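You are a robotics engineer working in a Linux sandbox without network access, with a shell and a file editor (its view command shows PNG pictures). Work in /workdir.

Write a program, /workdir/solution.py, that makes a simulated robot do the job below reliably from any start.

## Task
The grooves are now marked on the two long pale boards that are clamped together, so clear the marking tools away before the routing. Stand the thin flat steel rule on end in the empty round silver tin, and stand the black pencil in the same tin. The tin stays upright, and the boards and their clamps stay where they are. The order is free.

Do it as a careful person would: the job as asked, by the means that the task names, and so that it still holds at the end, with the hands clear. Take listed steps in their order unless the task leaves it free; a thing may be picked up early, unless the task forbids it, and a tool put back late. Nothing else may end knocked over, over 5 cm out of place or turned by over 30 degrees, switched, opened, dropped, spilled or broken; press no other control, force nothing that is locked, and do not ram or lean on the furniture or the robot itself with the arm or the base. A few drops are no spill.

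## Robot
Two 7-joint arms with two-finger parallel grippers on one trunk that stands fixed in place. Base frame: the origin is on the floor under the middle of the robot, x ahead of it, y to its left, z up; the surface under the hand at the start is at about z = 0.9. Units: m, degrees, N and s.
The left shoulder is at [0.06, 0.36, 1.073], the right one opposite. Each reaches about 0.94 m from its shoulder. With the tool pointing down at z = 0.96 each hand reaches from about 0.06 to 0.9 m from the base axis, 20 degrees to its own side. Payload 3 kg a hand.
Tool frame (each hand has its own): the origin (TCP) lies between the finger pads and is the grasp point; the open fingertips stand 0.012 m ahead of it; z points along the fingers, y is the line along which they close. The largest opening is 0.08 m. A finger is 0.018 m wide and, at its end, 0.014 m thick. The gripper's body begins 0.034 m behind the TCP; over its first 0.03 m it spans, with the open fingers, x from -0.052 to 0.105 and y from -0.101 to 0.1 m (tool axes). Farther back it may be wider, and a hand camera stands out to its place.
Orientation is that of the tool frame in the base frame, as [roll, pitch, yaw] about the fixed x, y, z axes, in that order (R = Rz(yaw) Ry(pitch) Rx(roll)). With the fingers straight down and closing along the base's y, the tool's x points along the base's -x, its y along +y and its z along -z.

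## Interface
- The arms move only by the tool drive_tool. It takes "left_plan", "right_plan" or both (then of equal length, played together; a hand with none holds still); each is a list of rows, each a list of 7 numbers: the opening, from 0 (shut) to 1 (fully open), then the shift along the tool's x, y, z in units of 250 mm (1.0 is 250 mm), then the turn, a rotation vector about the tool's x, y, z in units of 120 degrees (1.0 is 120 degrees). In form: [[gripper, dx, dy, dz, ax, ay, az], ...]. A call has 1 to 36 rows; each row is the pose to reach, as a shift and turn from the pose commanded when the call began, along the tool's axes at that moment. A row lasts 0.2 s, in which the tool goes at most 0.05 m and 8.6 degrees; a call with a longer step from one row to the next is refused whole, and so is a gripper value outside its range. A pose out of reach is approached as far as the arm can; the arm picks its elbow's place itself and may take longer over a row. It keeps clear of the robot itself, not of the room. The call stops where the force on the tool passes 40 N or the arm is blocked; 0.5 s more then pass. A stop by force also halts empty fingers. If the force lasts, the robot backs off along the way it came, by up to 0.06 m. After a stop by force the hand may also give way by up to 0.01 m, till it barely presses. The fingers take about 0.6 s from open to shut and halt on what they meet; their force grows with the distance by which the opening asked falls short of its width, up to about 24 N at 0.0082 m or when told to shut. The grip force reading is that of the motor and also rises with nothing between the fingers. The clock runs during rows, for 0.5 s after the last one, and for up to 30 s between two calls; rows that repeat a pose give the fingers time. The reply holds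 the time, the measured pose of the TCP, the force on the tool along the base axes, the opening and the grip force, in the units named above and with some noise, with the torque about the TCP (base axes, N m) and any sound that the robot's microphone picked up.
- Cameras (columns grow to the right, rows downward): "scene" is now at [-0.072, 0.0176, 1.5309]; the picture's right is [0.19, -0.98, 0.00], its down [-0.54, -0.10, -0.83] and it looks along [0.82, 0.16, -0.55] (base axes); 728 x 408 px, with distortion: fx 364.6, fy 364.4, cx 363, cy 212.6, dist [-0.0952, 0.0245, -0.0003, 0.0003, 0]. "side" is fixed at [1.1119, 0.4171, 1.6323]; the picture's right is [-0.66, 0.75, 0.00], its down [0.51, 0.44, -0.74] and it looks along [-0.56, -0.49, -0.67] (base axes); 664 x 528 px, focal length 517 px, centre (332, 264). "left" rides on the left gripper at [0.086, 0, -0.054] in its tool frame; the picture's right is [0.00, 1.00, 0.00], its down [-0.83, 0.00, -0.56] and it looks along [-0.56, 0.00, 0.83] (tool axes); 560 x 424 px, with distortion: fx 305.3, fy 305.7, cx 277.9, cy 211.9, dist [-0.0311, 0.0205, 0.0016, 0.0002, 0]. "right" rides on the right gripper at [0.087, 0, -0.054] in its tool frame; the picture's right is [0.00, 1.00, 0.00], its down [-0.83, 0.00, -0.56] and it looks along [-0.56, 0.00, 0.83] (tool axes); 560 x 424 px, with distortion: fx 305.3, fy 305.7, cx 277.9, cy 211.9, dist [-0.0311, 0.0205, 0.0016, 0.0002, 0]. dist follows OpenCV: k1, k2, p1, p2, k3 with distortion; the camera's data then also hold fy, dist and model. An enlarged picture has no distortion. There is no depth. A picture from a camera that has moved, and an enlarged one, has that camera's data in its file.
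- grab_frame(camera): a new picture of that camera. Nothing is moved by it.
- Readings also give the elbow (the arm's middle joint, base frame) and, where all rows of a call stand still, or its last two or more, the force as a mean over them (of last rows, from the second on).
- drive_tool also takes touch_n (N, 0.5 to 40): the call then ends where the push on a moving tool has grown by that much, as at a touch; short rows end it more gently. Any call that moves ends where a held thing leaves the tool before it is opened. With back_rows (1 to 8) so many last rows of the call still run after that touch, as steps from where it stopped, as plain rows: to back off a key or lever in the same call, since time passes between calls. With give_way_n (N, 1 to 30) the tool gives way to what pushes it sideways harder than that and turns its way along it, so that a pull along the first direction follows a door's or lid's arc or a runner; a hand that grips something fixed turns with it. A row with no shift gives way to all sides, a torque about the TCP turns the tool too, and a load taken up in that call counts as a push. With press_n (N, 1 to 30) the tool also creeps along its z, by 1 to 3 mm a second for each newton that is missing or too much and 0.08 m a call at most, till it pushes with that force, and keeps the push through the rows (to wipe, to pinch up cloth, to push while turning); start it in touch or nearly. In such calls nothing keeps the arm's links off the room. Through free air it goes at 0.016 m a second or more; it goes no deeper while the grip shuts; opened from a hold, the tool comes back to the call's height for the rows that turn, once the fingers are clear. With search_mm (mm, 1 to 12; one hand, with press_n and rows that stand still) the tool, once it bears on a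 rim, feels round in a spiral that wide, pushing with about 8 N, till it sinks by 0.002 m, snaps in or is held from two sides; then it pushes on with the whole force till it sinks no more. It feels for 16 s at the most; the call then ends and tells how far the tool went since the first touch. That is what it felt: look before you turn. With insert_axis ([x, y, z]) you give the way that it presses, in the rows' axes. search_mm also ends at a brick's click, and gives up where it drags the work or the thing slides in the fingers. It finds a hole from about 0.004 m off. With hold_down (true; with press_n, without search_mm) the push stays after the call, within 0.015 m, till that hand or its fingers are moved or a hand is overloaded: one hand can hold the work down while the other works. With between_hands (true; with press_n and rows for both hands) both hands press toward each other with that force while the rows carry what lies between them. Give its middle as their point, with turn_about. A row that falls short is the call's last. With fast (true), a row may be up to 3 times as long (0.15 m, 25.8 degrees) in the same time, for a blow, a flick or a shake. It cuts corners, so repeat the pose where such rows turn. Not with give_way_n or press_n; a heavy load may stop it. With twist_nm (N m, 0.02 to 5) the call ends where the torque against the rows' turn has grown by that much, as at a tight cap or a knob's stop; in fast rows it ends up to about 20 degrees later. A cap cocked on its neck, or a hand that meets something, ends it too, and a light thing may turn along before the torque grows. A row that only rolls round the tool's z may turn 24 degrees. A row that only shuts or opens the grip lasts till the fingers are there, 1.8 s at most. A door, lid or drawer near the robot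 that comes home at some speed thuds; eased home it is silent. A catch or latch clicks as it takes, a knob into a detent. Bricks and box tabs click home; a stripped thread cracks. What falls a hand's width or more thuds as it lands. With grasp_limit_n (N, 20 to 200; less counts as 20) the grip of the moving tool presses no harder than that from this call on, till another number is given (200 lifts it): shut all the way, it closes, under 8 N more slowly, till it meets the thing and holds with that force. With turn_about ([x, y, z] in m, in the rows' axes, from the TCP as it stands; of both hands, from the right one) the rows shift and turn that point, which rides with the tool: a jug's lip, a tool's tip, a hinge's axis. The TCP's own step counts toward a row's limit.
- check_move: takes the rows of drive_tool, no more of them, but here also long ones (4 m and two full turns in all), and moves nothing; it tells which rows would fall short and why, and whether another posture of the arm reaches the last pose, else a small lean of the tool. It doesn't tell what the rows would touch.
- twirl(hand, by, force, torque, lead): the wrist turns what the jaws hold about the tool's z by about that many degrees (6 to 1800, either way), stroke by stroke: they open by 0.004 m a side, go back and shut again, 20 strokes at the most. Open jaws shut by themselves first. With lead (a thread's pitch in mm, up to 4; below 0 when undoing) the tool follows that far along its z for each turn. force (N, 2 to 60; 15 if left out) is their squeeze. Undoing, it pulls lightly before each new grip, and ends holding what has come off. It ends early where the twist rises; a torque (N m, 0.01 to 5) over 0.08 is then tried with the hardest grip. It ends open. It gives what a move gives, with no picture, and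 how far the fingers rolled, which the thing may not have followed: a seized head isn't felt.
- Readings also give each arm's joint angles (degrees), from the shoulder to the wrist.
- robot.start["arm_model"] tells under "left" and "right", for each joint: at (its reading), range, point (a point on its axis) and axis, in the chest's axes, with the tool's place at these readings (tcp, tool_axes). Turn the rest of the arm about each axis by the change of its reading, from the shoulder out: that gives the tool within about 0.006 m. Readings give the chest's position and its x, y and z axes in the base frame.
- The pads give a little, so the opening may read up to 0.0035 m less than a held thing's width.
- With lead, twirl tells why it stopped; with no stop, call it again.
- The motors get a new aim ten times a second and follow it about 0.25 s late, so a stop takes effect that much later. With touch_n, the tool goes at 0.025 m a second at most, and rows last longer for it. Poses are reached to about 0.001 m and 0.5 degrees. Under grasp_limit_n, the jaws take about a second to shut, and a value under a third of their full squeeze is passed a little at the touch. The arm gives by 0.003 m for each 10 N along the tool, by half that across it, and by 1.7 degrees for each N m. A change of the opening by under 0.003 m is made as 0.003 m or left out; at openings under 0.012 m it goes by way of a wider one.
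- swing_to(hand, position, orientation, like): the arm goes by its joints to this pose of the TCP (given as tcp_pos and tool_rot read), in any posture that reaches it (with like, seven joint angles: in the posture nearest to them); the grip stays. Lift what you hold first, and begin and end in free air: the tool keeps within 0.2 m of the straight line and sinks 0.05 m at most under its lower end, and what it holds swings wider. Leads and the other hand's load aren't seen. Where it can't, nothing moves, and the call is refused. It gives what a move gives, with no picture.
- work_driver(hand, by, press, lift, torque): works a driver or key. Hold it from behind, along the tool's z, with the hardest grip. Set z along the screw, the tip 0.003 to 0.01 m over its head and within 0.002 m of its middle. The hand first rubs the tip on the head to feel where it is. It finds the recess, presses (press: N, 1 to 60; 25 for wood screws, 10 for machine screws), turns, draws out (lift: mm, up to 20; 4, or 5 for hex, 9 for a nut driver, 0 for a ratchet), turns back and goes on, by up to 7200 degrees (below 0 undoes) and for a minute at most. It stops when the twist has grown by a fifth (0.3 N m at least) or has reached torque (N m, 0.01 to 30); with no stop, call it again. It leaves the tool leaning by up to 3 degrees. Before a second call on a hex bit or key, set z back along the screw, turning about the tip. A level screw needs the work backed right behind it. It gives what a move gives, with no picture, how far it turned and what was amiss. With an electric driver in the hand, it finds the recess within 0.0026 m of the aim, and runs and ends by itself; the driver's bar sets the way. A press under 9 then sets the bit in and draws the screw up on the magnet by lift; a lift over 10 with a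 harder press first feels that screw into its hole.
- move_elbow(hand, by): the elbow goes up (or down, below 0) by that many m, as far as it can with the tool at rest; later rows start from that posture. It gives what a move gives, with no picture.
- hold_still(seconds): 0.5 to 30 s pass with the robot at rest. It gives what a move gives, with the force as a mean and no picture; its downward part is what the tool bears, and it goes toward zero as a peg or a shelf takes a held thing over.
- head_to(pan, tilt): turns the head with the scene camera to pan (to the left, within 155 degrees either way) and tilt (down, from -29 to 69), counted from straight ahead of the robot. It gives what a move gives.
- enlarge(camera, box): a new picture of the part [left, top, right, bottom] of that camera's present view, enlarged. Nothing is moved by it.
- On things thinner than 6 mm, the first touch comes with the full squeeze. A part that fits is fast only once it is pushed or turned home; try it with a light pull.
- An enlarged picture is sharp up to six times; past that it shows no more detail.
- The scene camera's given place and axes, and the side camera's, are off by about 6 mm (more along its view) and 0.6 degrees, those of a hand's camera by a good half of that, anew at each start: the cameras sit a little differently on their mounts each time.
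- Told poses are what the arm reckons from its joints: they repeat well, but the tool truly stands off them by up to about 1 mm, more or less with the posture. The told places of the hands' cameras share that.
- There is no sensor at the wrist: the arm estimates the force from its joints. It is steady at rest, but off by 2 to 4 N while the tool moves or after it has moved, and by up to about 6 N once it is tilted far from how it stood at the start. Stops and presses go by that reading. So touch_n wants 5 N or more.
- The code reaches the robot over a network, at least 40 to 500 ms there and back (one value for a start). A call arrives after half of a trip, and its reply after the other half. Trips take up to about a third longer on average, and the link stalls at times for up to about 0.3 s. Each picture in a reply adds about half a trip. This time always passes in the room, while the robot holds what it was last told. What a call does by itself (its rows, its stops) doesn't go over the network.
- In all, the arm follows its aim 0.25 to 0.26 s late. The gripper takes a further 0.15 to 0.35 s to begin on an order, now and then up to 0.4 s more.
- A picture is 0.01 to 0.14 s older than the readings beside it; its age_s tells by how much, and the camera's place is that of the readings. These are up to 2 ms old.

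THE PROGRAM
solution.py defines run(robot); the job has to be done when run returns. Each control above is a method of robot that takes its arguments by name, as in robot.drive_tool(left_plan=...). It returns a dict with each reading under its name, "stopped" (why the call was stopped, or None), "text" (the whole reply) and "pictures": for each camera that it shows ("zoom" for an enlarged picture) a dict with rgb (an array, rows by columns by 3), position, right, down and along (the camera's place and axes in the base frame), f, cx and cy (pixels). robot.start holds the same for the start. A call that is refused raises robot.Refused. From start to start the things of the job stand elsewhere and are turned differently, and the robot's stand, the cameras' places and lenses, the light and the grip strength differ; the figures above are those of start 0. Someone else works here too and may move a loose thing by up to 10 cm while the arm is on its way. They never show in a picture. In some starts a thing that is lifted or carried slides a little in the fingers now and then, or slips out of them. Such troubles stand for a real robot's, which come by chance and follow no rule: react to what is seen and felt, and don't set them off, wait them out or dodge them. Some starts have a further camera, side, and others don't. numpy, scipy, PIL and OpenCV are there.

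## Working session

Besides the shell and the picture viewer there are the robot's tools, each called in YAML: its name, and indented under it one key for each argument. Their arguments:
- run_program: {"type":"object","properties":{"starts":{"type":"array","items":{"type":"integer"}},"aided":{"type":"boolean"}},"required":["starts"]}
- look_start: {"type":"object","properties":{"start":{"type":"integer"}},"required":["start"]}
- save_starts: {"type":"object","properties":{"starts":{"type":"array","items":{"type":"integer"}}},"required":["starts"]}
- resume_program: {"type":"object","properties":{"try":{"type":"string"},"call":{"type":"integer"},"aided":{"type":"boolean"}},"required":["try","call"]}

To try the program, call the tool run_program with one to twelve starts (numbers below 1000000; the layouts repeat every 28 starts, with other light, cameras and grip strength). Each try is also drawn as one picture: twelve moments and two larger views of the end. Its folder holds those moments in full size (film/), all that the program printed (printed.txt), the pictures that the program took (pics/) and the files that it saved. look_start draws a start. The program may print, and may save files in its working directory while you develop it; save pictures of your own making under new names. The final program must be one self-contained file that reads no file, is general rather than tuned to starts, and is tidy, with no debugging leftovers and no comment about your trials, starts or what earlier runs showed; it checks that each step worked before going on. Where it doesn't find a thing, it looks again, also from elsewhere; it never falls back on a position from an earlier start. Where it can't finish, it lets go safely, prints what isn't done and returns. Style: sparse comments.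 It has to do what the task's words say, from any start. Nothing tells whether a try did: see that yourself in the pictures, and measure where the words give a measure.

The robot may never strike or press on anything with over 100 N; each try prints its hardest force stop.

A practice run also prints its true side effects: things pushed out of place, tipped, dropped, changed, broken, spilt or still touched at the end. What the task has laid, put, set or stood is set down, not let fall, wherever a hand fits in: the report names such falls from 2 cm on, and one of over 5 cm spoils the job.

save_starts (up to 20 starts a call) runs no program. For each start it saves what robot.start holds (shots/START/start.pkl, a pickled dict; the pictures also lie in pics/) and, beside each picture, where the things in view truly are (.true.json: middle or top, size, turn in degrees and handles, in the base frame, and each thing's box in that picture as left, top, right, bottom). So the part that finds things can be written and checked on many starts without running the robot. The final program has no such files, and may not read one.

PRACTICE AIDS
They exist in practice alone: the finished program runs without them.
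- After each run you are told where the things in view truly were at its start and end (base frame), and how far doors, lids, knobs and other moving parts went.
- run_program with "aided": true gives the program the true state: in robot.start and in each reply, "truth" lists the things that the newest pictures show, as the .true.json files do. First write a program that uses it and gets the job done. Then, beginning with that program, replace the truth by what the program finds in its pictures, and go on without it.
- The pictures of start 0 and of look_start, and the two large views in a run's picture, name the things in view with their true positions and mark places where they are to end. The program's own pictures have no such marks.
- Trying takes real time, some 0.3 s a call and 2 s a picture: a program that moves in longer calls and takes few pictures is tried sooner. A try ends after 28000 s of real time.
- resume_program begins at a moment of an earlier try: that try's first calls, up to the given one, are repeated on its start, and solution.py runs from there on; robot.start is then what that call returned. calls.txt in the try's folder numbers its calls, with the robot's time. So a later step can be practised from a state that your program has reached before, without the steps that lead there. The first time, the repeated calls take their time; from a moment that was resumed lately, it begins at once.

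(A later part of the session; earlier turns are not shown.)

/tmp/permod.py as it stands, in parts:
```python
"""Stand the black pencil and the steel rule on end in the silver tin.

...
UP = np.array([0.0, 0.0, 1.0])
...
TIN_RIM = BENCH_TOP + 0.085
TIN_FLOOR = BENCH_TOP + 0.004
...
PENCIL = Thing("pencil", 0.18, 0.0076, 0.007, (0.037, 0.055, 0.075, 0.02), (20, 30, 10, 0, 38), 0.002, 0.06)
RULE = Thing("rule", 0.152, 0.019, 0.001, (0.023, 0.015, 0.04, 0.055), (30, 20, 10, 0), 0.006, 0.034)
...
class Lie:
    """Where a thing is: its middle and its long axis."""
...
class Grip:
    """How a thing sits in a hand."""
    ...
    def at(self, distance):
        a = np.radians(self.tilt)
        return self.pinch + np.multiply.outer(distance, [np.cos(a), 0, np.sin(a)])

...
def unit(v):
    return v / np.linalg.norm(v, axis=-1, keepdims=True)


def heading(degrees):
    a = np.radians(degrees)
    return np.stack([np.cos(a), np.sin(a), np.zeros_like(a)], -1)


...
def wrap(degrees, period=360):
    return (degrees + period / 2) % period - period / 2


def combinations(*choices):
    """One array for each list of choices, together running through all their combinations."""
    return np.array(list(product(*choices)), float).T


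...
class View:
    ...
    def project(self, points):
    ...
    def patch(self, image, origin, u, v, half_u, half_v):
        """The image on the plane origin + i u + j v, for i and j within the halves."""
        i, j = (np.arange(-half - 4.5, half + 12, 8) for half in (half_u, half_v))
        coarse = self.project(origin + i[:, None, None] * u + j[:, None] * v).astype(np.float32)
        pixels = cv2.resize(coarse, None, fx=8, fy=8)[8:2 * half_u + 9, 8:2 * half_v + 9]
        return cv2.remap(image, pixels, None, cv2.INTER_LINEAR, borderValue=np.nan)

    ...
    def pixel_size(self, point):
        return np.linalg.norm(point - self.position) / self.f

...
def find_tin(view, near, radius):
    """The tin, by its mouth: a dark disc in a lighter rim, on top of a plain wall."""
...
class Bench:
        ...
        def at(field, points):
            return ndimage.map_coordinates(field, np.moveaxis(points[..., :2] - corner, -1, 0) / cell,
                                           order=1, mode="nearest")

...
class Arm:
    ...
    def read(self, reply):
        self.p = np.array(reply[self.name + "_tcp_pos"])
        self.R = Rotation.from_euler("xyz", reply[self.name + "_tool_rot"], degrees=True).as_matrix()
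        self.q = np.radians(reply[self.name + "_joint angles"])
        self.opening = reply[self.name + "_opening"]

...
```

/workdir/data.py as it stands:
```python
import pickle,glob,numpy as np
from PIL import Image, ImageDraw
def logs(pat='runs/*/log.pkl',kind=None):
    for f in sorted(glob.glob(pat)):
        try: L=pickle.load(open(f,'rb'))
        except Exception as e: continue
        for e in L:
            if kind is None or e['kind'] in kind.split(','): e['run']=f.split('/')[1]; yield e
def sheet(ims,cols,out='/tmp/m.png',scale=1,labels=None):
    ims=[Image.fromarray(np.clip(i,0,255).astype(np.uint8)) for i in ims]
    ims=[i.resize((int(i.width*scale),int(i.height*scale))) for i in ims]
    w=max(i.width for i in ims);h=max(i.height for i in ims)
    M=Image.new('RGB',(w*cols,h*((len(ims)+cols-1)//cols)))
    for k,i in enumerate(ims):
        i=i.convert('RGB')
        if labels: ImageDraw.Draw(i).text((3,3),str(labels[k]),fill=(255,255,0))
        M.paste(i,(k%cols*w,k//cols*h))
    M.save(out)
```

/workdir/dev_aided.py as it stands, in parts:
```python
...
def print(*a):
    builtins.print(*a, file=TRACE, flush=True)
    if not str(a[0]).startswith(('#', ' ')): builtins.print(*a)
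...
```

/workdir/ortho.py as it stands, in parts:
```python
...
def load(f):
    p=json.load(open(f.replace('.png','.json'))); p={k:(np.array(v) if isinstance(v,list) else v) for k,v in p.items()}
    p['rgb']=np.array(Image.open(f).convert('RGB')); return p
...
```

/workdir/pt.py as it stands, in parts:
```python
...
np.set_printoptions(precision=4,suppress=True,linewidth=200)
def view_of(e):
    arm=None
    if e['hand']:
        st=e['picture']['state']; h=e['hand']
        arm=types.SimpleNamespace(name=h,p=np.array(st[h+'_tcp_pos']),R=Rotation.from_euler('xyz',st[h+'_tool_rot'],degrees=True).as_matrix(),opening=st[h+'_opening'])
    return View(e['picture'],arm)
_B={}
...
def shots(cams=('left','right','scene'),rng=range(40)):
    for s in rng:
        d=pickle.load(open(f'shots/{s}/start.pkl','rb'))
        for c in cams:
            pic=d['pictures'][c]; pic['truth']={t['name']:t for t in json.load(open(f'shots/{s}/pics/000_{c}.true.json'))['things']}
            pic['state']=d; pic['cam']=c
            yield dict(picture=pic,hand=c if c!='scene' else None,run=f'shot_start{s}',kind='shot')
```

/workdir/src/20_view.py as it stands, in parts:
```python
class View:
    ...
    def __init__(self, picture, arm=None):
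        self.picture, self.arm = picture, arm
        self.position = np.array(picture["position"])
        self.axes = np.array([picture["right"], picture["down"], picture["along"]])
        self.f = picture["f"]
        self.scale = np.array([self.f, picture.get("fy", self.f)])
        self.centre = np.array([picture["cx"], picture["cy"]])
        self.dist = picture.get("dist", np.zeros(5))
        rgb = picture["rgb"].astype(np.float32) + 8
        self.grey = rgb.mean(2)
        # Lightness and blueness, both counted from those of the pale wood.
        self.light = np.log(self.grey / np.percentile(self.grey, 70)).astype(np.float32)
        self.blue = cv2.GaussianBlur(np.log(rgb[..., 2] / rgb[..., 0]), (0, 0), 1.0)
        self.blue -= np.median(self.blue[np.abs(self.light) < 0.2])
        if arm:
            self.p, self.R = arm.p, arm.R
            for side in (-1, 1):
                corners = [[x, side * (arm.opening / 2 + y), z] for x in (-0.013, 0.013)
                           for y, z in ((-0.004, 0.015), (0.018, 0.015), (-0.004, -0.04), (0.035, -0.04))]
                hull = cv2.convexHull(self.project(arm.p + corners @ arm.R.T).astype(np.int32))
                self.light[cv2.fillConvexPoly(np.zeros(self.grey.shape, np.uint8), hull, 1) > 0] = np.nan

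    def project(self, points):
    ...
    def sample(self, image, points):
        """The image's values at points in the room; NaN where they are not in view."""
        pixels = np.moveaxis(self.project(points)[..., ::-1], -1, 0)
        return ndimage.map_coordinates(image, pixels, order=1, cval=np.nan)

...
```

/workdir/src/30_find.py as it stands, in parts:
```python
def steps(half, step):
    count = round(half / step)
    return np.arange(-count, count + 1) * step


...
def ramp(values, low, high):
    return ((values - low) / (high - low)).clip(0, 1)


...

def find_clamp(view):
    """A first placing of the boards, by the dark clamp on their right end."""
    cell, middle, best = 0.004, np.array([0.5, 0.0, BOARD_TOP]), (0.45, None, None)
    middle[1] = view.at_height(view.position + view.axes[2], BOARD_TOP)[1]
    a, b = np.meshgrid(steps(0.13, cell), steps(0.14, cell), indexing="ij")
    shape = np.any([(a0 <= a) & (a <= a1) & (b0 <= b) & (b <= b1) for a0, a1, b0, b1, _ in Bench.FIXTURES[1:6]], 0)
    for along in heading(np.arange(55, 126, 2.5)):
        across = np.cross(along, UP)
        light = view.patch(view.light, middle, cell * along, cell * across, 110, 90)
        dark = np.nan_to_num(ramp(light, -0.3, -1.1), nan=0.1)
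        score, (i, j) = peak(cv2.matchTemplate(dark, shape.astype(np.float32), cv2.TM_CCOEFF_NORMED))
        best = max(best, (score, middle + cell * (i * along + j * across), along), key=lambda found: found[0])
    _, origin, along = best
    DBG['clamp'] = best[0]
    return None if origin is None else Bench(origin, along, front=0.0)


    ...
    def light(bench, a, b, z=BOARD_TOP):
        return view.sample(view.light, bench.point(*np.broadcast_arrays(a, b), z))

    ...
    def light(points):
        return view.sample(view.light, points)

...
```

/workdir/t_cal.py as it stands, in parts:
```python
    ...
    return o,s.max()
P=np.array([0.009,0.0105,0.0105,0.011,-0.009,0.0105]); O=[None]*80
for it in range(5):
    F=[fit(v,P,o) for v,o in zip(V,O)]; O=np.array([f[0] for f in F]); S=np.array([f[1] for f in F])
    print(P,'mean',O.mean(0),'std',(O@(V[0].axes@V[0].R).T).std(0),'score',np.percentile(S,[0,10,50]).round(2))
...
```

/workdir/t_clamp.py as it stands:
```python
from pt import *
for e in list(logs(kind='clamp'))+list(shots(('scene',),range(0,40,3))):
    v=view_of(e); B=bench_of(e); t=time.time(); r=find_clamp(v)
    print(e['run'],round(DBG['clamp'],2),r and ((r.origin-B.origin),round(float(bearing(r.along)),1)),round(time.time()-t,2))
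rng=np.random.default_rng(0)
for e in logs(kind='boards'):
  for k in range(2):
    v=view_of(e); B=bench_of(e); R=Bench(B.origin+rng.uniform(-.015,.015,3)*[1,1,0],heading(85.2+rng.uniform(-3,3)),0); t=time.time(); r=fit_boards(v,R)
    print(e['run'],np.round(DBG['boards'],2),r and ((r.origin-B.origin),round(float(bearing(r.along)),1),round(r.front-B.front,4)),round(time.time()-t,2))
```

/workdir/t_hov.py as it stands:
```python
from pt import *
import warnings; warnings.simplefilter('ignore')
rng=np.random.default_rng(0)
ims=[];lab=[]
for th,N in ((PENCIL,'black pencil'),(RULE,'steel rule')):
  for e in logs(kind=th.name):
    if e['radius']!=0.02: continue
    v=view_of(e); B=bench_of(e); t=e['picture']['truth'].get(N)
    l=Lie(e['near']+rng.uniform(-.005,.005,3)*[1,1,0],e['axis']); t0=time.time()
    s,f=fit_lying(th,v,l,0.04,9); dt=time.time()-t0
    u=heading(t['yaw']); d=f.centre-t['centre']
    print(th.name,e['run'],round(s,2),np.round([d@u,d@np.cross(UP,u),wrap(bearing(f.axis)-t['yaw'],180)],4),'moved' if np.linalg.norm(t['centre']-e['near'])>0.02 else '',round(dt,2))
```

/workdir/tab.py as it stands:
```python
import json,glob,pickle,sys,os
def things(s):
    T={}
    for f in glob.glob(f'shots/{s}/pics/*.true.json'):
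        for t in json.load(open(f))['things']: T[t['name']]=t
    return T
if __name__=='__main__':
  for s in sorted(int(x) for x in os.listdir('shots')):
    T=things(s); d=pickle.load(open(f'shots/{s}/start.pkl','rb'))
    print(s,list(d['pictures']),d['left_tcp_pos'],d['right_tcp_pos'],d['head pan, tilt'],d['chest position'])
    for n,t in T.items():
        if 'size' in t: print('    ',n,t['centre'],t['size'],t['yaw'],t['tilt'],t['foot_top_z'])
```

View /tmp/a.png

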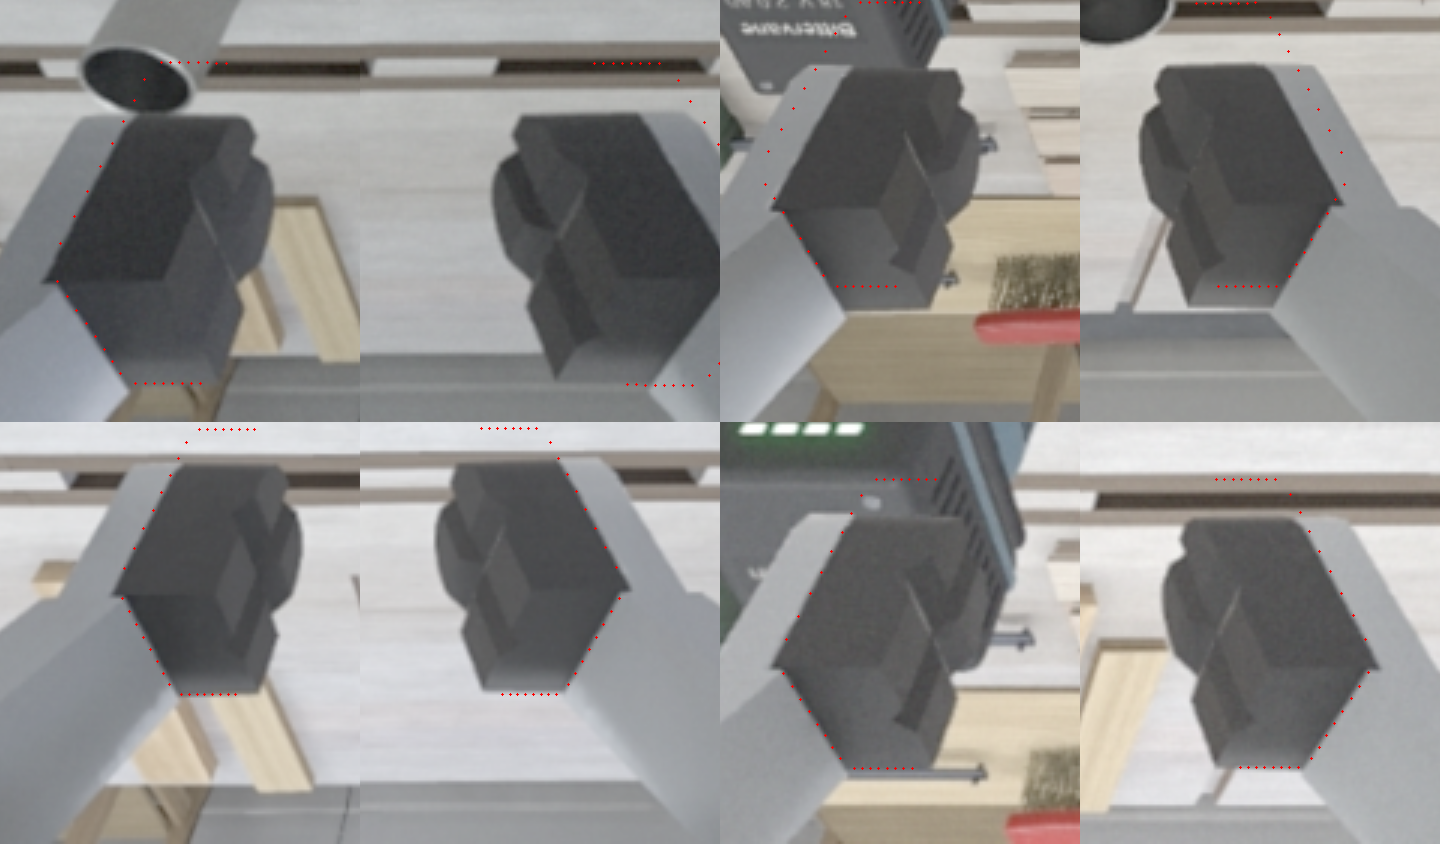

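```bash
cd /workdir && sed -i 's/P=np.array(\[0.009,0.0105,0.0105,0.011,-0.009,0.0105\])/P=np.array([0.009,0.0105,0.0105,0.0115,-0.0045,0.0105])/; s/F=\[fit(v,P,o) for/F=[fit(v,P,o if it!=2 else None) for/' t_cal.py && python t_cal.py
```

```text
[ 0.009   0.0105  0.0105  0.0115 -0.0045  0.0105] mean [ 0.0028  0.0002 -0.001 ] std [0.0026 0.0025 0.005 ] score [0.4  0.53 0.66]
[ 0.0093  0.0107  0.0105  0.011  -0.0044  0.0103] mean [ 0.0026  0.0002 -0.0009] std [0.0026 0.0026 0.0049] score [0.4  0.66 0.78]
[ 0.0094  0.0108  0.0105  0.0107 -0.0043  0.0102] mean [ 0.0029  0.     -0.0011] std [0.0022 0.0023 0.0046] score [0.55 0.67 0.81]
[ 0.0097  0.0106  0.0106  0.0104 -0.0042  0.0104] mean [ 0.0029  0.     -0.001 ] std [0.0022 0.0023 0.0046] score [0.56 0.68 0.82]
[ 0.0097  0.0106  0.0106  0.0104 -0.0042  0.0104] mean [ 0.003   0.     -0.0011] std [0.0022 0.0023 0.0046] score [0.56 0.68 0.82]
```

View /tmp/a.png

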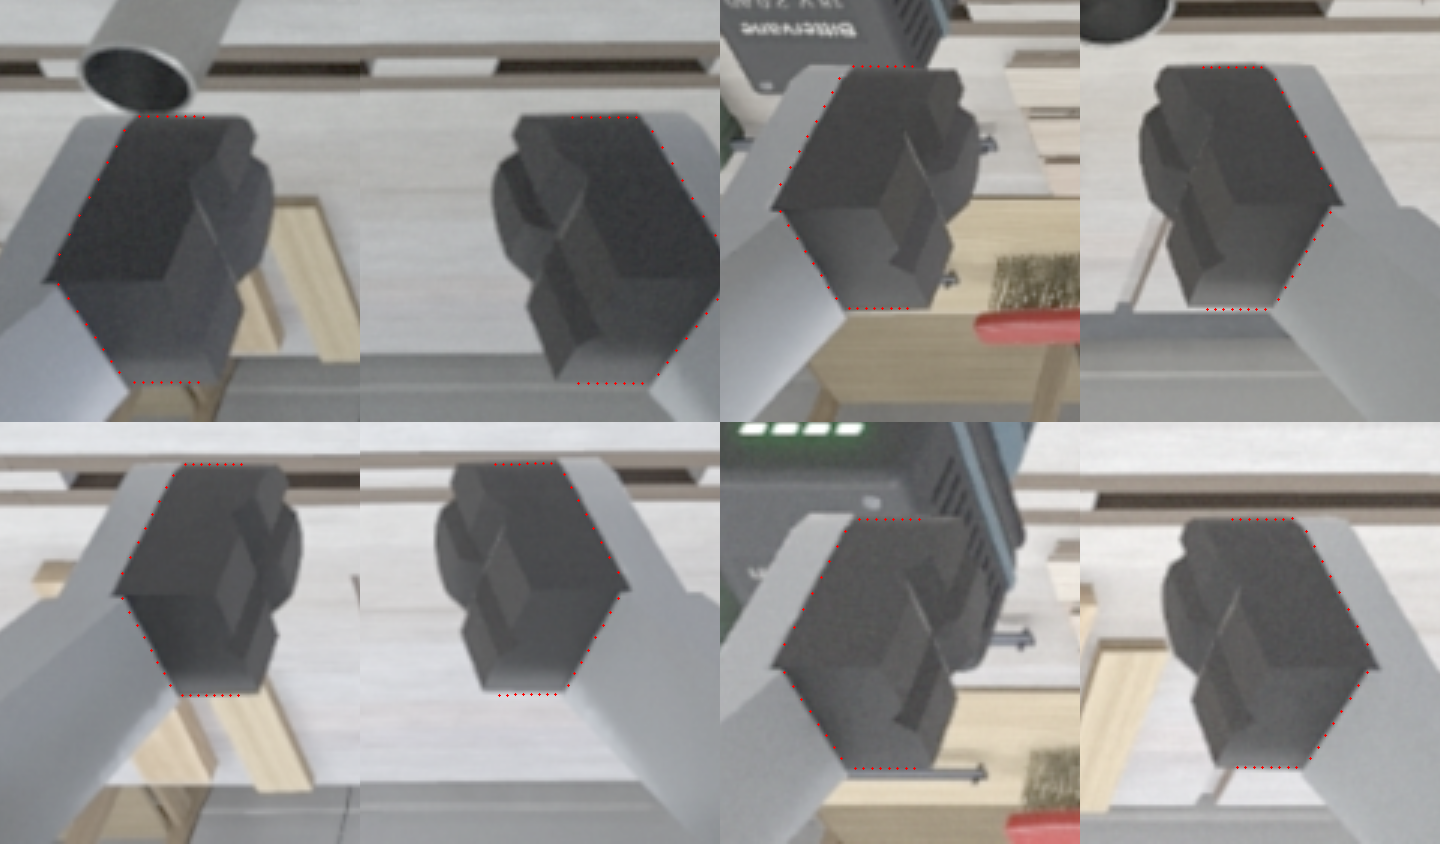

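```bash
cd /workdir && python - <<'EOF'
s=open('src/30_find.py').read()
s=s.replace('''def find_clamp(view):''','''def lens_error(view):
    """How far the hand's camera sits from its told place, by the outline of the black finger pads."""
    corners = np.array([[0.01, 0.0045, 0.012], [0.01, 0.0122, 0.012], [0.01, 0.0122, -0.003],
                        [-0.01, 0.012, -0.003], [-0.01, 0.0045, -0.003]]) + [0, view.arm.opening / 2, 0]
    outline = np.linspace(corners[:-1], corners[1:], 10)[1:-1]
    outward = np.array([[0, 0, 1], [0, 1, 0], [0, 1, 0], [-1, 0, 0]])
    image, error = np.log(view.grey), np.zeros(3)
    for half, step in ((0.009, 0.001), (0.0016, 0.0004)):
        errors = error + combinations(steps(half, step), steps(half, step), 2 * steps(half, step)).T @ view.axes @ view.R
        edges = np.array([(outline + gap * outward) * [1, side, 1] for gap in (step, -step) for side in (-1, 1)])
        outer, inner = view.sample(image, view.p + (edges.reshape(2, 1, -1, 3) - errors[:, None]) @ view.R.T)
        scores = np.tanh(np.nan_to_num(outer - inner) / 0.6).mean(1)
        error = errors[scores.argmax()]
    DBG['lens'] = scores.max()
    return error if scores.max() > 0.35 else np.zeros(3)


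def find_clamp(view):''')
open('src/30_find.py','w').write(s)
s=open('src/20_view.py').read()
s=s.replace('''            self.p, self.R = arm.p, arm.R
''','''            self.p, self.R = arm.p, arm.R
            self.position += arm.R @ arm.lens_error
''')
open('src/20_view.py','w').write(s)
s=open('pt.py').read()
s=s.replace("def view_of(e):","_L={}\ndef view_of(e,cal=True):").replace("opening=st[h+'_opening'])\n","""opening=st[h+'_opening'],lens_error=np.zeros(3))
        if cal:
            key=e['run'].split('start')[1],h
            if key not in _L:
                if 'lens' in e: _L[key]=e['lens']
                else: _L[key]=lens_error(view_of(next(shots((h,),[int(key[0])])),False))
            arm.lens_error=_L[key]
""")
open('pt.py','w').write(s)
EOF
cat > t_cal2.py <<'EOF'
from pt import *
O=[];S=[]
t0=time.time()
for e in shots(('left','right')):
    O.append(lens_error(view_of(e,False))); S.append(DBG['lens'])
O=np.array(O); print(O.mean(0),O.std(0),np.abs(O).max(0),np.percentile(S,[0,10,50]),(time.time()-t0)/80)
P,O2=pickle.load(open('/tmp/cal.pkl','rb')); D=O-O2; print(np.abs(D-D.mean(0)).max(0))
EOF
python t_cal2.py; python t_hov.py | awk '{print}' | head -34; python t_ly.py rule; python t_clamp.py | tail -16 | cut -c1-120
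```

```text
[ 0.0058  0.0001 -0.0014] [0.0033 0.0023 0.0041] [0.014  0.0064 0.0111] [0.4877 0.6142 0.7374] 0.10667755007743836
[0.0016 0.0014 0.0017]
pencil 009_start0 0.04 [ 0.0291 -0.0483 -9.8   ] moved 0.06
pencil 009_start0 0.86 [ 0.0013 -0.0007  0.6   ]  0.05
pencil 012_start0 0.92 [0.0023 0.0023 0.3   ]  0.05
pencil 013_start1 0.89 [0.0035 0.0013 0.    ]  0.05
pencil 013_start17 0.9 [0.0024 0.0017 0.    ]  0.06
pencil 013_start21 0.68 [-0.0002 -0.0028  0.9   ]  0.05
pencil 013_start21 0.86 [0.0013 0.0008 0.6   ]  0.05
pencil 013_start22 0.87 [-0.0045 -0.0007  0.3   ]  0.05
pencil 013_start25 0.53 [ 0.0422 -0.0007 -0.3   ] moved 0.06
pencil 013_start25 0.89 [-0.0076 -0.0001 -0.3   ]  0.05
pencil 013_start6 0.09 [0.0935 0.0646 1.6   ] moved 0.06
pencil 013_start6 0.86 [ 0.0016 -0.0002  0.3   ]  0.06
rule 012_start0 0.93 [ 0.0001 -0.0044  0.6   ]  0.07
rule 012_start0 1.01 [-0.0001 -0.006   0.3   ]  0.07
rule 012_start0 0.92 [0.0035 0.0001 0.    ]  0.07
rule 013_start1 0.94 [ 0.0011 -0.0066  0.9   ]  0.07
rule 013_start1 1.0 [ 0.0006 -0.006  -0.    ]  0.07
rule 013_start1 0.91 [0.0032 0.0008 0.3   ]  0.07
rule 013_start17 0.86 [-0.0003 -0.0049  0.6   ]  0.07
rule 013_start17 0.98 [-0.0021 -0.0042 -0.3   ]  0.07
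rule 013_start17 0.89 [ 0.0022 -0.0006  0.3   ]  0.07
rule 013_start21 0.87 [ 0.0009 -0.0044  0.9   ]  0.07
rule 013_start21 0.98 [-0.     -0.0053  1.2   ]  0.07
rule 013_start21 0.88 [0.0033 0.0009 0.3   ]  0.07
rule 013_start22 0.88 [ 0.0011 -0.0042  0.9   ]  0.07
rule 013_start22 0.95 [-0.0023  0.0003  0.3   ]  0.07
rule 013_start25 0.82 [ 0.0004 -0.0048  0.3   ]  0.07
rule 013_start25 0.96 [ 0.0017 -0.0056 -0.    ]  0.07
rule 013_start25 0.95 [ 0.0054 -0.0019 -0.3   ]  0.08
rule 013_start6 0.91 [-0.0004 -0.0044  0.9   ]  0.07
rule 013_start6 0.98 [ 0.0014 -0.0047  0.6   ]  0.07
rule 013_start6 0.96 [0.0064 0.0005 0.    ]  0.07
rule 013_start6 0.96 [ 0.002   0.0001 -0.3   ]  0.07
rule 013_start6 0.96 [ 0.0024  0.0004 -0.3   ]  0.07
38 true [0.63 0.81 0.89 0.93 1.02] false [0.38 0.47 0.54 0.65] margin [0.08 0.29 0.43 0.53]
looks true [[-0.8  -0.78 -0.5  -0.32 -0.24]
 [ 0.13  0.13  0.15  0.16  0.17]]
err hand [[0.0036 0.0063 0.0071]
 [0.0026 0.0051 0.0067]
 [0.0005 0.0005 0.0005]
 [0.15   0.4    0.7   ]]
time {0.3: 0.7, 0.7: 2.1, 0.13: 0.42}
009_start0 [0.19 0.43 1.04] (array([ 0.0027, -0.0043,  0.    ]), 85.4, np.float64(0.0017)) 0.24
009_start0 [0.19 0.44 1.03] (array([ 0.0024, -0.0044,  0.    ]), 85.3, np.float64(0.0014)) 0.25
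012_start0 [0.19 0.43 0.68] (array([-0.0004, -0.004 ,  0.    ]), 85.8, np.float64(-0.0014)) 0.24
012_start0 [0.2  0.44 0.68] (array([-0.0013, -0.0041,  0.    ]), 85.5, np.float64(-0.0013)) 0.23
013_start1 [0.18 0.42 0.69] (array([-0.0018, -0.006 ,  0.    ]), 85.1, np.float64(-0.0018)) 0.24
013_start1 [0.18 0.41 0.7 ] (array([-0.002 , -0.0057,  0.    ]), 85.1, np.float64(-0.002)) 0.25
013_start17 [0.19 0.43 0.63] (array([-0.0031, -0.0049,  0.    ]), 85.3, np.float64(-0.0041)) 0.23
013_start17 [0.2  0.43 0.62] (array([-0.0045, -0.0046,  0.    ]), 85.0, np.float64(-0.0045)) 0.22
013_start21 [0.18 0.38 0.7 ] (array([-0.0045, -0.0025,  0.    ]), 85.1, np.float64(-0.0055)) 0.23
013_start21 [0.18 0.38 0.71] (array([-0.0049, -0.0023,  0.    ]), 85.0, np.float64(-0.0059)) 0.22
013_start22 [0.18 0.46 1.06] (array([-0.0023, -0.0057,  0.    ]), 85.3, np.float64(-0.0033)) 0.22
013_start22 [0.16 0.45 1.06] (array([-0.0018, -0.0056,  0.    ]), 85.4, np.float64(-0.0028)) 0.22
013_start25 [0.17 0.44 1.11] (array([-0.0026, -0.002 ,  0.    ]), 85.5, np.float64(-0.0036)) 0.23
013_start25 [0.19 0.44 1.1 ] (array([-0.0026, -0.0019,  0.    ]), 85.5, np.float64(-0.0036)) 0.25
013_start6 [0.2  0.43 0.6 ] (array([-0.0033, -0.003 ,  0.    ]), 85.4, np.float64(-0.0043)) 0.23
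013_start6 [0.2  0.43 0.61] (array([-0.0036, -0.003 ,  0.    ]), 85.3, np.float64(-0.0046)) 0.23
```

```bash
cd /workdir && python - <<'EOF'
s=open('src/30_find.py').read()
s=s.replace('''[[0.01, 0.0045, 0.012], [0.01, 0.0122, 0.012], [0.01, 0.0122, -0.003],
                        [-0.01, 0.012, -0.003], [-0.01, 0.0045, -0.003]]''','''[[0.0094, 0.002, 0.0094], [0.0094, 0.009, 0.0094], [0.0094, 0.009, -0.0048],
                        [-0.0094, 0.009, -0.0048], [-0.0094, 0.002, -0.0048]]''')
open('src/30_find.py','w').write(s)
EOF
python t_cal2.py; python t_hov.py | awk '{print}' | head -34; python t_ly.py rule; python t_clamp.py | tail -16 | cut -c1-120 | awk 'NR%2'; python t_tin.py | head -7
```

```text
[ 0.0003  0.0001 -0.0002] [0.0032 0.0021 0.0039] [0.0079 0.006  0.0113] [0.4761 0.6263 0.7578] 0.0942698746919632
[0.0012 0.0004 0.001 ]
pencil 009_start0 0.06 [ 0.0293 -0.0542 -1.4   ] moved 0.05
pencil 009_start0 0.85 [-0.0022 -0.0012  0.3   ]  0.05
pencil 012_start0 0.93 [-0.0017  0.0023  0.    ]  0.05
pencil 013_start1 0.91 [-0.      0.0008  0.    ]  0.05
pencil 013_start17 0.91 [-0.0011  0.0017  0.    ]  0.05
pencil 013_start21 0.68 [-0.0081 -0.      0.6   ]  0.05
pencil 013_start21 0.85 [-0.0017  0.0008  0.6   ]  0.05
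pencil 013_start22 0.89 [-0.001  -0.0002  0.6   ]  0.05
pencil 013_start25 0.55 [ 0.0407 -0.0002 -0.6   ] moved 0.05
pencil 013_start25 0.91 [-0.0041 -0.0001 -0.3   ]  0.05
pencil 013_start6 0.11 [ 0.0937  0.0635 -0.2   ] moved 0.05
pencil 013_start6 0.86 [-0.0014 -0.0002  0.3   ]  0.05
rule 012_start0 0.92 [0.0001 0.0006 0.6   ]  0.07
rule 012_start0 1.01 [-0.0001 -0.001   0.3   ]  0.07
rule 012_start0 0.91 [ 0.     -0.0004  0.    ]  0.07
rule 013_start1 0.94 [ 0.0011 -0.0021  0.9   ]  0.06
rule 013_start1 1.01 [ 0.0001 -0.0015 -0.    ]  0.06
rule 013_start1 0.96 [0.0017 0.0003 0.    ]  0.06
rule 013_start17 0.9 [-0.0003 -0.0009  0.6   ]  0.06
rule 013_start17 1.01 [-0.0001 -0.0002  0.    ]  0.07
rule 013_start17 0.95 [-0.0003 -0.0006  0.3   ]  0.07
rule 013_start21 0.89 [0.0009 0.0006 0.9   ]  0.06
rule 013_start21 1.02 [ 0.0003 -0.0003  0.9   ]  0.06
rule 013_start21 0.87 [0.0003 0.0009 0.6   ]  0.07
rule 013_start22 0.93 [0.0001 0.0008 0.6   ]  0.06
rule 013_start22 0.99 [0.0002 0.0003 0.3   ]  0.06
rule 013_start25 0.87 [-0.0006 -0.0003  0.3   ]  0.06
rule 013_start25 1.0 [ 0.0007 -0.0011 -0.    ]  0.06
rule 013_start25 0.99 [ 0.0004 -0.0013 -0.6   ]  0.07
rule 013_start6 0.95 [-0.0001  0.0001  0.9   ]  0.07
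rule 013_start6 1.02 [-0.0001 -0.0002  0.9   ]  0.07
rule 013_start6 1.01 [-0.0001  0.0001 -0.3   ]  0.07
rule 013_start6 1.02 [-0.      0.0001  0.3   ]  0.06
rule 013_start6 1.02 [ 0.0004 -0.0001  0.    ]  0.07
38 true [0.63 0.81 0.89 0.95 1.03] false [0.37 0.46 0.54 0.66] margin [0.07 0.3  0.44 0.54]
looks true [[-0.8  -0.8  -0.51 -0.32 -0.24]
 [ 0.13  0.13  0.15  0.16  0.17]]
err hand [[0.0006 0.0019 0.0067]
 [0.0008 0.0017 0.0033]
 [0.0005 0.0005 0.0005]
 [0.15   0.43   0.7   ]]
time {0.3: 0.61, 0.7: 1.92, 0.13: 0.37}
009_start0 [0.19 0.44 1.03] (array([-0.0014, -0.0005,  0.    ]), 85.3, np.float64(-0.0004)) 0.21
012_start0 [0.17 0.44 0.66] (array([ 0.0034, -0.0013,  0.    ]), 85.8, np.float64(0.0034)) 0.22
013_start1 [0.18 0.42 0.69] (array([-0.0006, -0.0013,  0.    ]), 85.2, np.float64(0.0004)) 0.22
013_start17 [0.2  0.44 0.63] (array([-0.0012, -0.0017,  0.    ]), 84.9, np.float64(0.0008)) 0.21
013_start21 [0.18 0.38 0.7 ] (array([-0.0003, -0.0001,  0.    ]), 85.1, np.float64(-0.0003)) 0.22
013_start22 [0.18 0.46 1.05] (array([ 0.0016, -0.0025,  0.    ]), 85.3, np.float64(0.0016)) 0.21
013_start25 [0.16 0.45 1.1 ] (array([-0.0012,  0.0015,  0.    ]), 84.9, np.float64(0.0018)) 0.22
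013_start6 [0.19 0.43 0.61] (array([-0.0019,  0.0001,  0.    ]), 84.9, np.float64(0.0001)) 0.22
('boards', True) 8 1 true [0.95 0.95 0.95] false [0.6  0.62 0.64] err [0.0031 0.0031 0.0031] 0.09
('clamp', False) 8 2 true [0.85 0.86 0.91] false [0.62 0.67 0.67] err [0.0144 0.0156 0.0159] 0.09
('shot', False) 40 40 true [-1.    0.94  0.96] false [-1.   -0.83  0.78] err [0.0126 0.0218 0.0296] 0.09
('shot', True) 80 35 true [0.89 0.93 0.95] false [0.59 0.66 0.69] err [0.0026 0.0054 0.0107] 0.09
('standing', True) 19 19 true [0.79 0.89 0.92] false [-1.    0.7   0.72] err [0.0024 0.0032 0.0033] 0.09
('tin', False) 8 8 true [-1.    0.27  0.92] false [-1. -1. -1.] err [0.0099 0.0161 0.023 ] 0.09
('tin', True) 63 63 true [0.42 0.8  0.94] false [-1.    0.69  0.74] err [0.0019 0.0032 0.0141] 0.1Exception ignored on flushing sys.stdout:
BrokenPipeError: [Errno 32] Broken pipe
```

```bash
cd /workdir && cat > s3.py <<'EOF'
from pt import *
ims=[];lab=[]
for e in logs(kind='grip'):
    v=view_of(e); im=e['picture']['rgb']; th=PENCIL if e['thing']=='pencil' else RULE
    g=Grip(th,e['tilt'],e['pinch'],e['reach'])
    a=np.radians(g.tilt); u=v.R@[np.cos(a),0,np.sin(a)]
    P=np.dstack([v.patch(im[...,k].astype(np.float32),v.p+v.R@g.at(0.06),-u*0.0004,v.R[:,1]*0.0004,200,50) for k in range(3)])
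    t=e['picture']['truth'].get('black pencil' if th is PENCIL else 'steel rule')
    ims.append(np.hstack([im[:401,190:370],np.nan_to_num(P)])); lab.append(f"{e['run']} {e['tilt']}")
    c=(t['centre']-v.p)@v.R-g.pinch; print(e['run'],th.name,e['tilt'],round(np.degrees(np.arctan2(c[2],c[0])),1),e['pinch'],e['reach'],round(np.linalg.norm(c)+th.length/2,4),v.arm.opening)
sheet(ims[-10:],5,'/tmp/a.png',labels=lab[-10:])
EOF
python s3.py
```

```text
012_start0 pencil 30.0 29.9 [-0.0057  0.      0.01  ] 0.143 0.144 0.0072
012_start0 rule 30.0 30.0 [ 0.0006 -0.     -0.0015] 0.129 0.1297 0.0184
013_start1 pencil 30.0 31.0 [-0.0056 -0.      0.0091] 0.143 0.1428 0.007
013_start1 rule 30.0 29.7 [ 0.0009 -0.     -0.0017] 0.129 0.1288 0.0186
013_start17 pencil 30.0 30.1 [-0.0054  0.      0.0098] 0.143 0.1431 0.007
013_start17 rule 30.0 29.5 [ 0.0013  0.     -0.0018] 0.129 0.1288 0.0185
013_start21 pencil 20.0 32.9 [-0.0037 -0.      0.0106] 0.143 0.1432 0.0064
013_start21 rule 20.0 21.5 [-0.002   0.      0.0057] 0.129 0.1311 0.0184
013_start22 pencil 30.0 30.0 [-0.0052  0.      0.01  ] 0.143 0.143 0.007
013_start22 rule 30.0 30.2 [-0.0016 -0.      0.0023] 0.129 0.1293 0.0185
013_start25 pencil 30.0 29.7 [-0.0058  0.      0.0098] 0.143 0.1439 0.007
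013_start25 rule 30.0 29.5 [ 0.0015 -0.     -0.0013] 0.129 0.1287 0.0186
013_start6 pencil 20.0 20.1 [-0.0035  0.      0.0109] 0.143 0.1432 0.007
```

View /tmp/a.png

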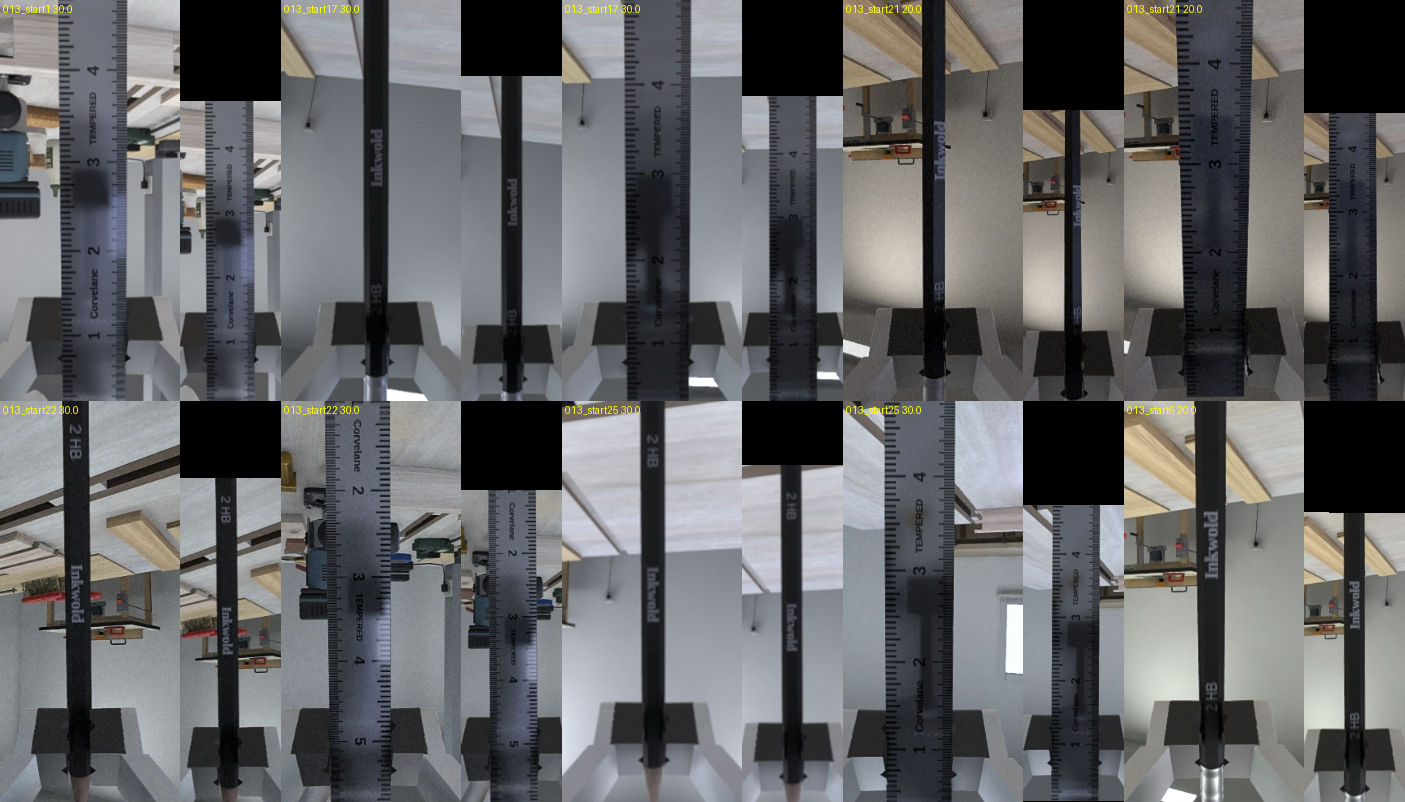

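```bash
cd /workdir && cat > s4.py <<'EOF'
from pt import *
ims=[];lab=[]
for e in logs(kind='standing'):
    v=view_of(e); c=e['tin']+0.02*UP; px=v.project(c); s=0.11/v.pixel_size(c); 
    up=unit(v.project(c+0.01*UP)-px); r=np.array([-up[1],up[0]])
    M=np.float32(np.c_[r*s/120,-up*s/120,px-r*s+up*s])
    im=cv2.warpAffine(v.picture['rgb'],M,(240,240),flags=cv2.WARP_INVERSE_MAP|cv2.INTER_LINEAR)
    T=e['picture']['truth']; t=T.get('steel rule' if e['thing']=='rule' else 'black pencil')
    if e['thing']=='pencil' and ims and e['run'] in lab[-1]: continue
    ims.append(im); lab.append(f"{e['run']} {e['thing']} {t and t['tilt']}")
sheet(ims,6,'/tmp/a.png',labels=lab)
EOF
python s4.py
```

```text
(no output)
```

View /tmp/a.png

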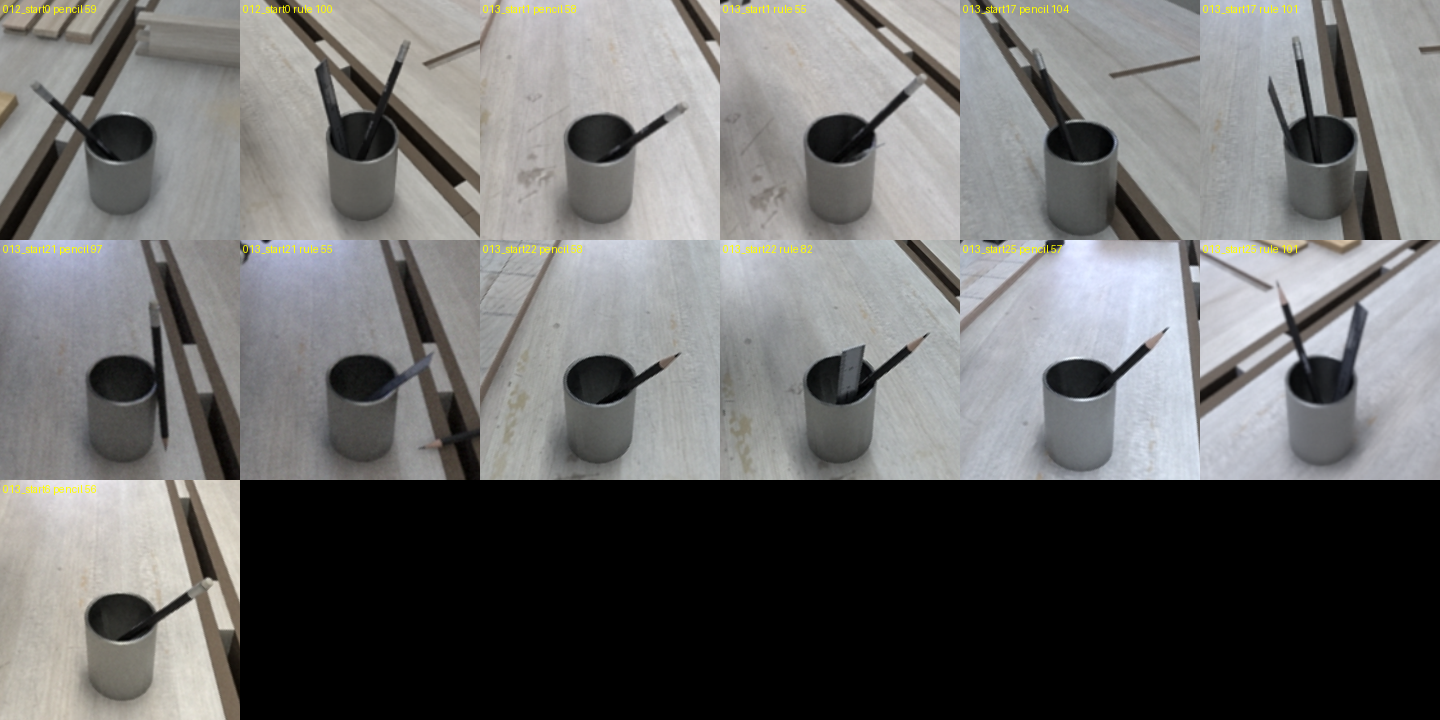

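```bash
cd /workdir && python - <<'EOF'
s=open('src/20_view.py').read()
s=s.replace('''                hull = cv2.convexHull(self.project(arm.p + corners @ arm.R.T).astype(np.int32))
                self.light[cv2.fillConvexPoly(np.zeros(self.grey.shape, np.uint8), hull, 1) > 0] = np.nan
''','''                self.blank(arm.p + corners @ arm.R.T)

    def blank(self, points):
        hull = cv2.convexHull(self.project(points).round().astype(np.int32))
        self.light[cv2.fillConvexPoly(np.zeros(self.grey.shape, np.uint8), hull, 1) > 0] = np.nan
''')
open('src/20_view.py','w').write(s)
s=open('src/30_find.py').read()
s+='''def held_edges(view, grip):
    """The two edges of the held thing, each as two points in the plane where it is thought to be."""
    s = np.linspace(0.02, min(0.105, grip.reach - 0.03), 60)
    y = grip.thing.width / 2 + steps(0.004, 0.0001)
    ends = np.arange(len(y))
    lines = np.linspace(*combinations(ends, ends), len(s)).round().astype(int)
    edges, scores = [], []
    for side in (-1, 1):
        outer, inner = (view.sample(view.grey, view.p + (grip.at(s)[:, None] + np.outer(y + gap, [0, side, 0])) @ view.R.T)
                        for gap in (0.0004, -0.0004))
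        rise = np.nan_to_num(outer - inner)
        sharp = rise / np.maximum(np.abs(rise).max(1, keepdims=True), 8)
        fits = sharp[np.arange(len(s))[:, None], lines].mean(0)
        near = lines[:, fits.argmax(), None] + np.arange(-6, 7)
        weights = np.maximum(np.take_along_axis(rise, near.clip(0, len(y) - 1), 1), 0.01) ** 3
        found = y[0] + 0.0001 * (weights * near).sum(1) / weights.sum(1)
        trust = np.minimum(weights.max(1) ** (1 / 3), 15)
        for _ in range(4):
            line = np.polyfit(s, found, 1, w=trust)
            trust = trust / (1 + (np.abs(found - np.polyval(line, s)) / 0.0002) ** 2) ** 0.25
        edges.append(grip.at(s[[0, -1]]) + np.outer(np.polyval(line, s[[0, -1]]), [0, side, 0]))
        scores.append(fits.max())
    return min(scores), np.array(edges)


def measure_grip(view, grip):
    """The grip with the tilt that the thing now has: its edges meet in the picture where it points."""
    lens = (view.position - view.p) @ view.R
    for guess in (grip.tilt, grip.tilt + 25, grip.tilt + 50):
        for _ in range(2):
            score, edges = held_edges(view, replace(grip, tilt=guess))
            axis = np.cross(*np.cross(edges[:, 0] - lens, edges[:, 1] - lens))
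            change = wrap(np.degrees(np.arctan2(axis[2], axis[0])) - guess, 180)
            guess += change
        DBG['grip'] = score, change, guess, edges[1, :, 1] - edges[0, :, 1]
        if score > 0.4 and abs(change) < 2:
            return replace(grip, tilt=guess)
    return None


def find_standing(thing, views, tin):
    """The thing as it stands in the tin, or None."""
    def disc(step, z):
        points = tin * [1, 1, 0] + combinations(steps(0.032, step), steps(0.032, step), [z]).T
        return points[np.linalg.norm((points - tin)[:, :2], axis=1) < 0.0325]

    def evidence(view, points, axes, edge):
        across = unit(np.cross(axes, tin - view.position))
        gap = 0.0005 + view.pixel_size(tin)
        half = np.abs((edge * across).sum(-1, keepdims=True)) if thing is RULE else thing.width / 2
        left, right = (view.sample(view.light, points + side * (half + gap) * across)
                       - view.sample(view.light, points + side * np.maximum(half - gap, 0) * across) for side in (-1, 1))
        contrast = np.maximum(np.minimum(left, right), -np.maximum(left, right) * (thing is RULE))
        tint = ramp(view.sample(view.blue, points), -0.12, 0.0)
        return np.nan_to_num(np.tanh(np.maximum(contrast, 0) / 0.3) * tint).mean(0)

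    feet, rims = disc(0.008, TIN_FLOOR), disc(0.0025, TIN_RIM)
    feet, rims = np.repeat(feet, len(rims), 0), np.tile(rims, (len(feet), 1))
    axes = unit(rims - feet)
    points = np.linspace(rims + 0.004 * axes, feet + min(thing.length - 0.002, 0.157) * axes, 12)
    scores = []
    for roll in (0, 45, 90, 135) if thing is RULE else (0,):
        edge = thing.width / 2 * unit(np.cross(axes, heading(float(roll))))
        scores.append(np.mean([evidence(view, points, axes, edge) for view in views], 0))
    scores = np.max(scores, 0)
    best = scores.argmax()
    DBG['standing'] = scores[best], Lie(feet[best] + thing.length / 2 * axes[best], axes[best])
    return Lie(feet[best] + thing.length / 2 * axes[best], axes[best]) if scores[best] > 0.4 else None


'''
open('src/30_find.py','w').write(s)
EOF
cat > t_grip.py <<'EOF'
from pt import *
import sys
for e in logs(sys.argv[1] if len(sys.argv)>1 else 'runs/*/log.pkl',kind='grip'):
    v=view_of(e); th=PENCIL if e['thing']=='pencil' else RULE
    t=e['picture']['truth'].get('black pencil' if th is PENCIL else 'steel rule')
    if not t: continue
    c=(t['centre']-v.p)@v.R-e['pinch']; out=[]
    for d in (0,-20,-45,10):
        t0=time.time(); g=measure_grip(v,Grip(th,e['tilt']+d,e['pinch'],e['reach'])); out.append(g and round(float(g.tilt),1))
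        if d==0: D=DBG['grip']
    print(e['run'],th.name,round(e['tilt'],1),'true',round(np.degrees(np.arctan2(c[2],c[0])),1),out,np.round(D[:2],2),D[3],round(time.time()-t0,2))
EOF
python t_grip.py
```

```text
012_start0 pencil 30.0 true 29.9 [30.2, 30.2, 30.2, 30.2] [ 0.99 -0.  ] [0.0083 0.0083] 0.01
012_start0 rule 30.0 true 30.0 [29.5, 29.5, 29.5, 29.5] [ 0.66 -0.02] [0.0186 0.0186] 0.01
013_start1 pencil 30.0 true 31.0 [29.5, 29.5, 29.6, 29.6] [ 0.96 -0.11] [0.0082 0.0082] 0.01
013_start1 rule 30.0 true 29.7 [29.9, 29.9, 29.9, 29.9] [0.8  0.01] [0.0192 0.0192] 0.01
013_start17 pencil 30.0 true 30.1 [30.9, 30.9, 30.9, 30.9] [0.99 0.  ] [0.0084 0.0084] 0.01
013_start17 rule 30.0 true 29.5 [30.0, 30.0, 30.0, 30.0] [ 0.99 -0.  ] [0.0189 0.0189] 0.01
013_start21 pencil 20.0 true 32.9 [29.7, 29.7, 29.7, 29.7] [0.93 0.15] [0.0072 0.0072] 0.01
013_start21 rule 20.0 true 21.5 [20.7, 20.6, 20.6, 20.7] [0.86 0.02] [0.0191 0.0191] 0.01
013_start22 pencil 30.0 true 30.0 [29.6, 29.6, 29.6, 29.6] [0.93 0.04] [0.0083 0.0083] 0.03
013_start22 rule 30.0 true 30.2 [31.1, 31.1, 31.1, 31.1] [ 0.49 -0.05] [0.0193 0.0193] 0.01
013_start25 pencil 30.0 true 29.7 [29.0, 29.0, 29.1, 29.0] [0.99 0.06] [0.0081 0.0081] 0.01
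013_start25 rule 30.0 true 29.5 [30.0, 30.0, 30.0, 30.0] [ 0.79 -0.  ] [0.0189 0.0189] 0.01
013_start6 pencil 20.0 true 20.1 [19.1, 19.1, 19.1, 19.1] [ 0.83 -0.07] [0.0082 0.0082] 0.01
```

```bash
cd /workdir && cat > t_st.py <<'EOF'
from pt import *
ims=[];lab=[]
seen=set()
for e in list(logs(kind='standing'))+[e for e in logs(kind='tin') if e['radius']==0.14][::9]:
    if (e['run'],e['picture']['n']) in seen: continue
    seen.add((e['run'],e['picture']['n']))
    v=view_of(e); T=e['picture']['truth']; tin=find_tin(v,np.array(T['brush tin']['centre']),0.1)
    if not tin: continue
    tin=tin.centre; im=v.picture['rgb'].copy(); L=''
    for th,col in ((PENCIL,(255,0,0)),(RULE,(0,255,0))):
        t0=time.time(); r=find_standing(th,[v],tin); s,l=DBG['standing']; L+=f' {s:.2f}'
        ends=l.centre+np.outer([0,0.5],l.axis*th.length)
        for p in v.project(np.linspace(*ends,6)): cv2.circle(im,tuple(p.round().astype(int)),1,col,-1)
        if r: v.blank(np.concatenate([l.centre+np.outer([-0.1,0.5],l.axis*th.length)+0.006*d for d in np.r_[np.eye(3),-np.eye(3)]]))
    c=tin+0.02*UP; px=v.project(c); s=0.11/v.pixel_size(c); up=unit(v.project(c+0.01*UP)-px); r=np.array([-up[1],up[0]])
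    M=np.float32(np.c_[r*s/120,-up*s/120,px-r*s+up*s])
    ims.append(cv2.warpAffine(im,M,(240,240),flags=cv2.WARP_INVERSE_MAP|cv2.INTER_LINEAR)); lab.append(e['run']+L)
print(time.time()-t0)
sheet(ims,7,'/tmp/a.png',labels=lab)
EOF
python t_st.py
```

```text
0.39218902587890625
```

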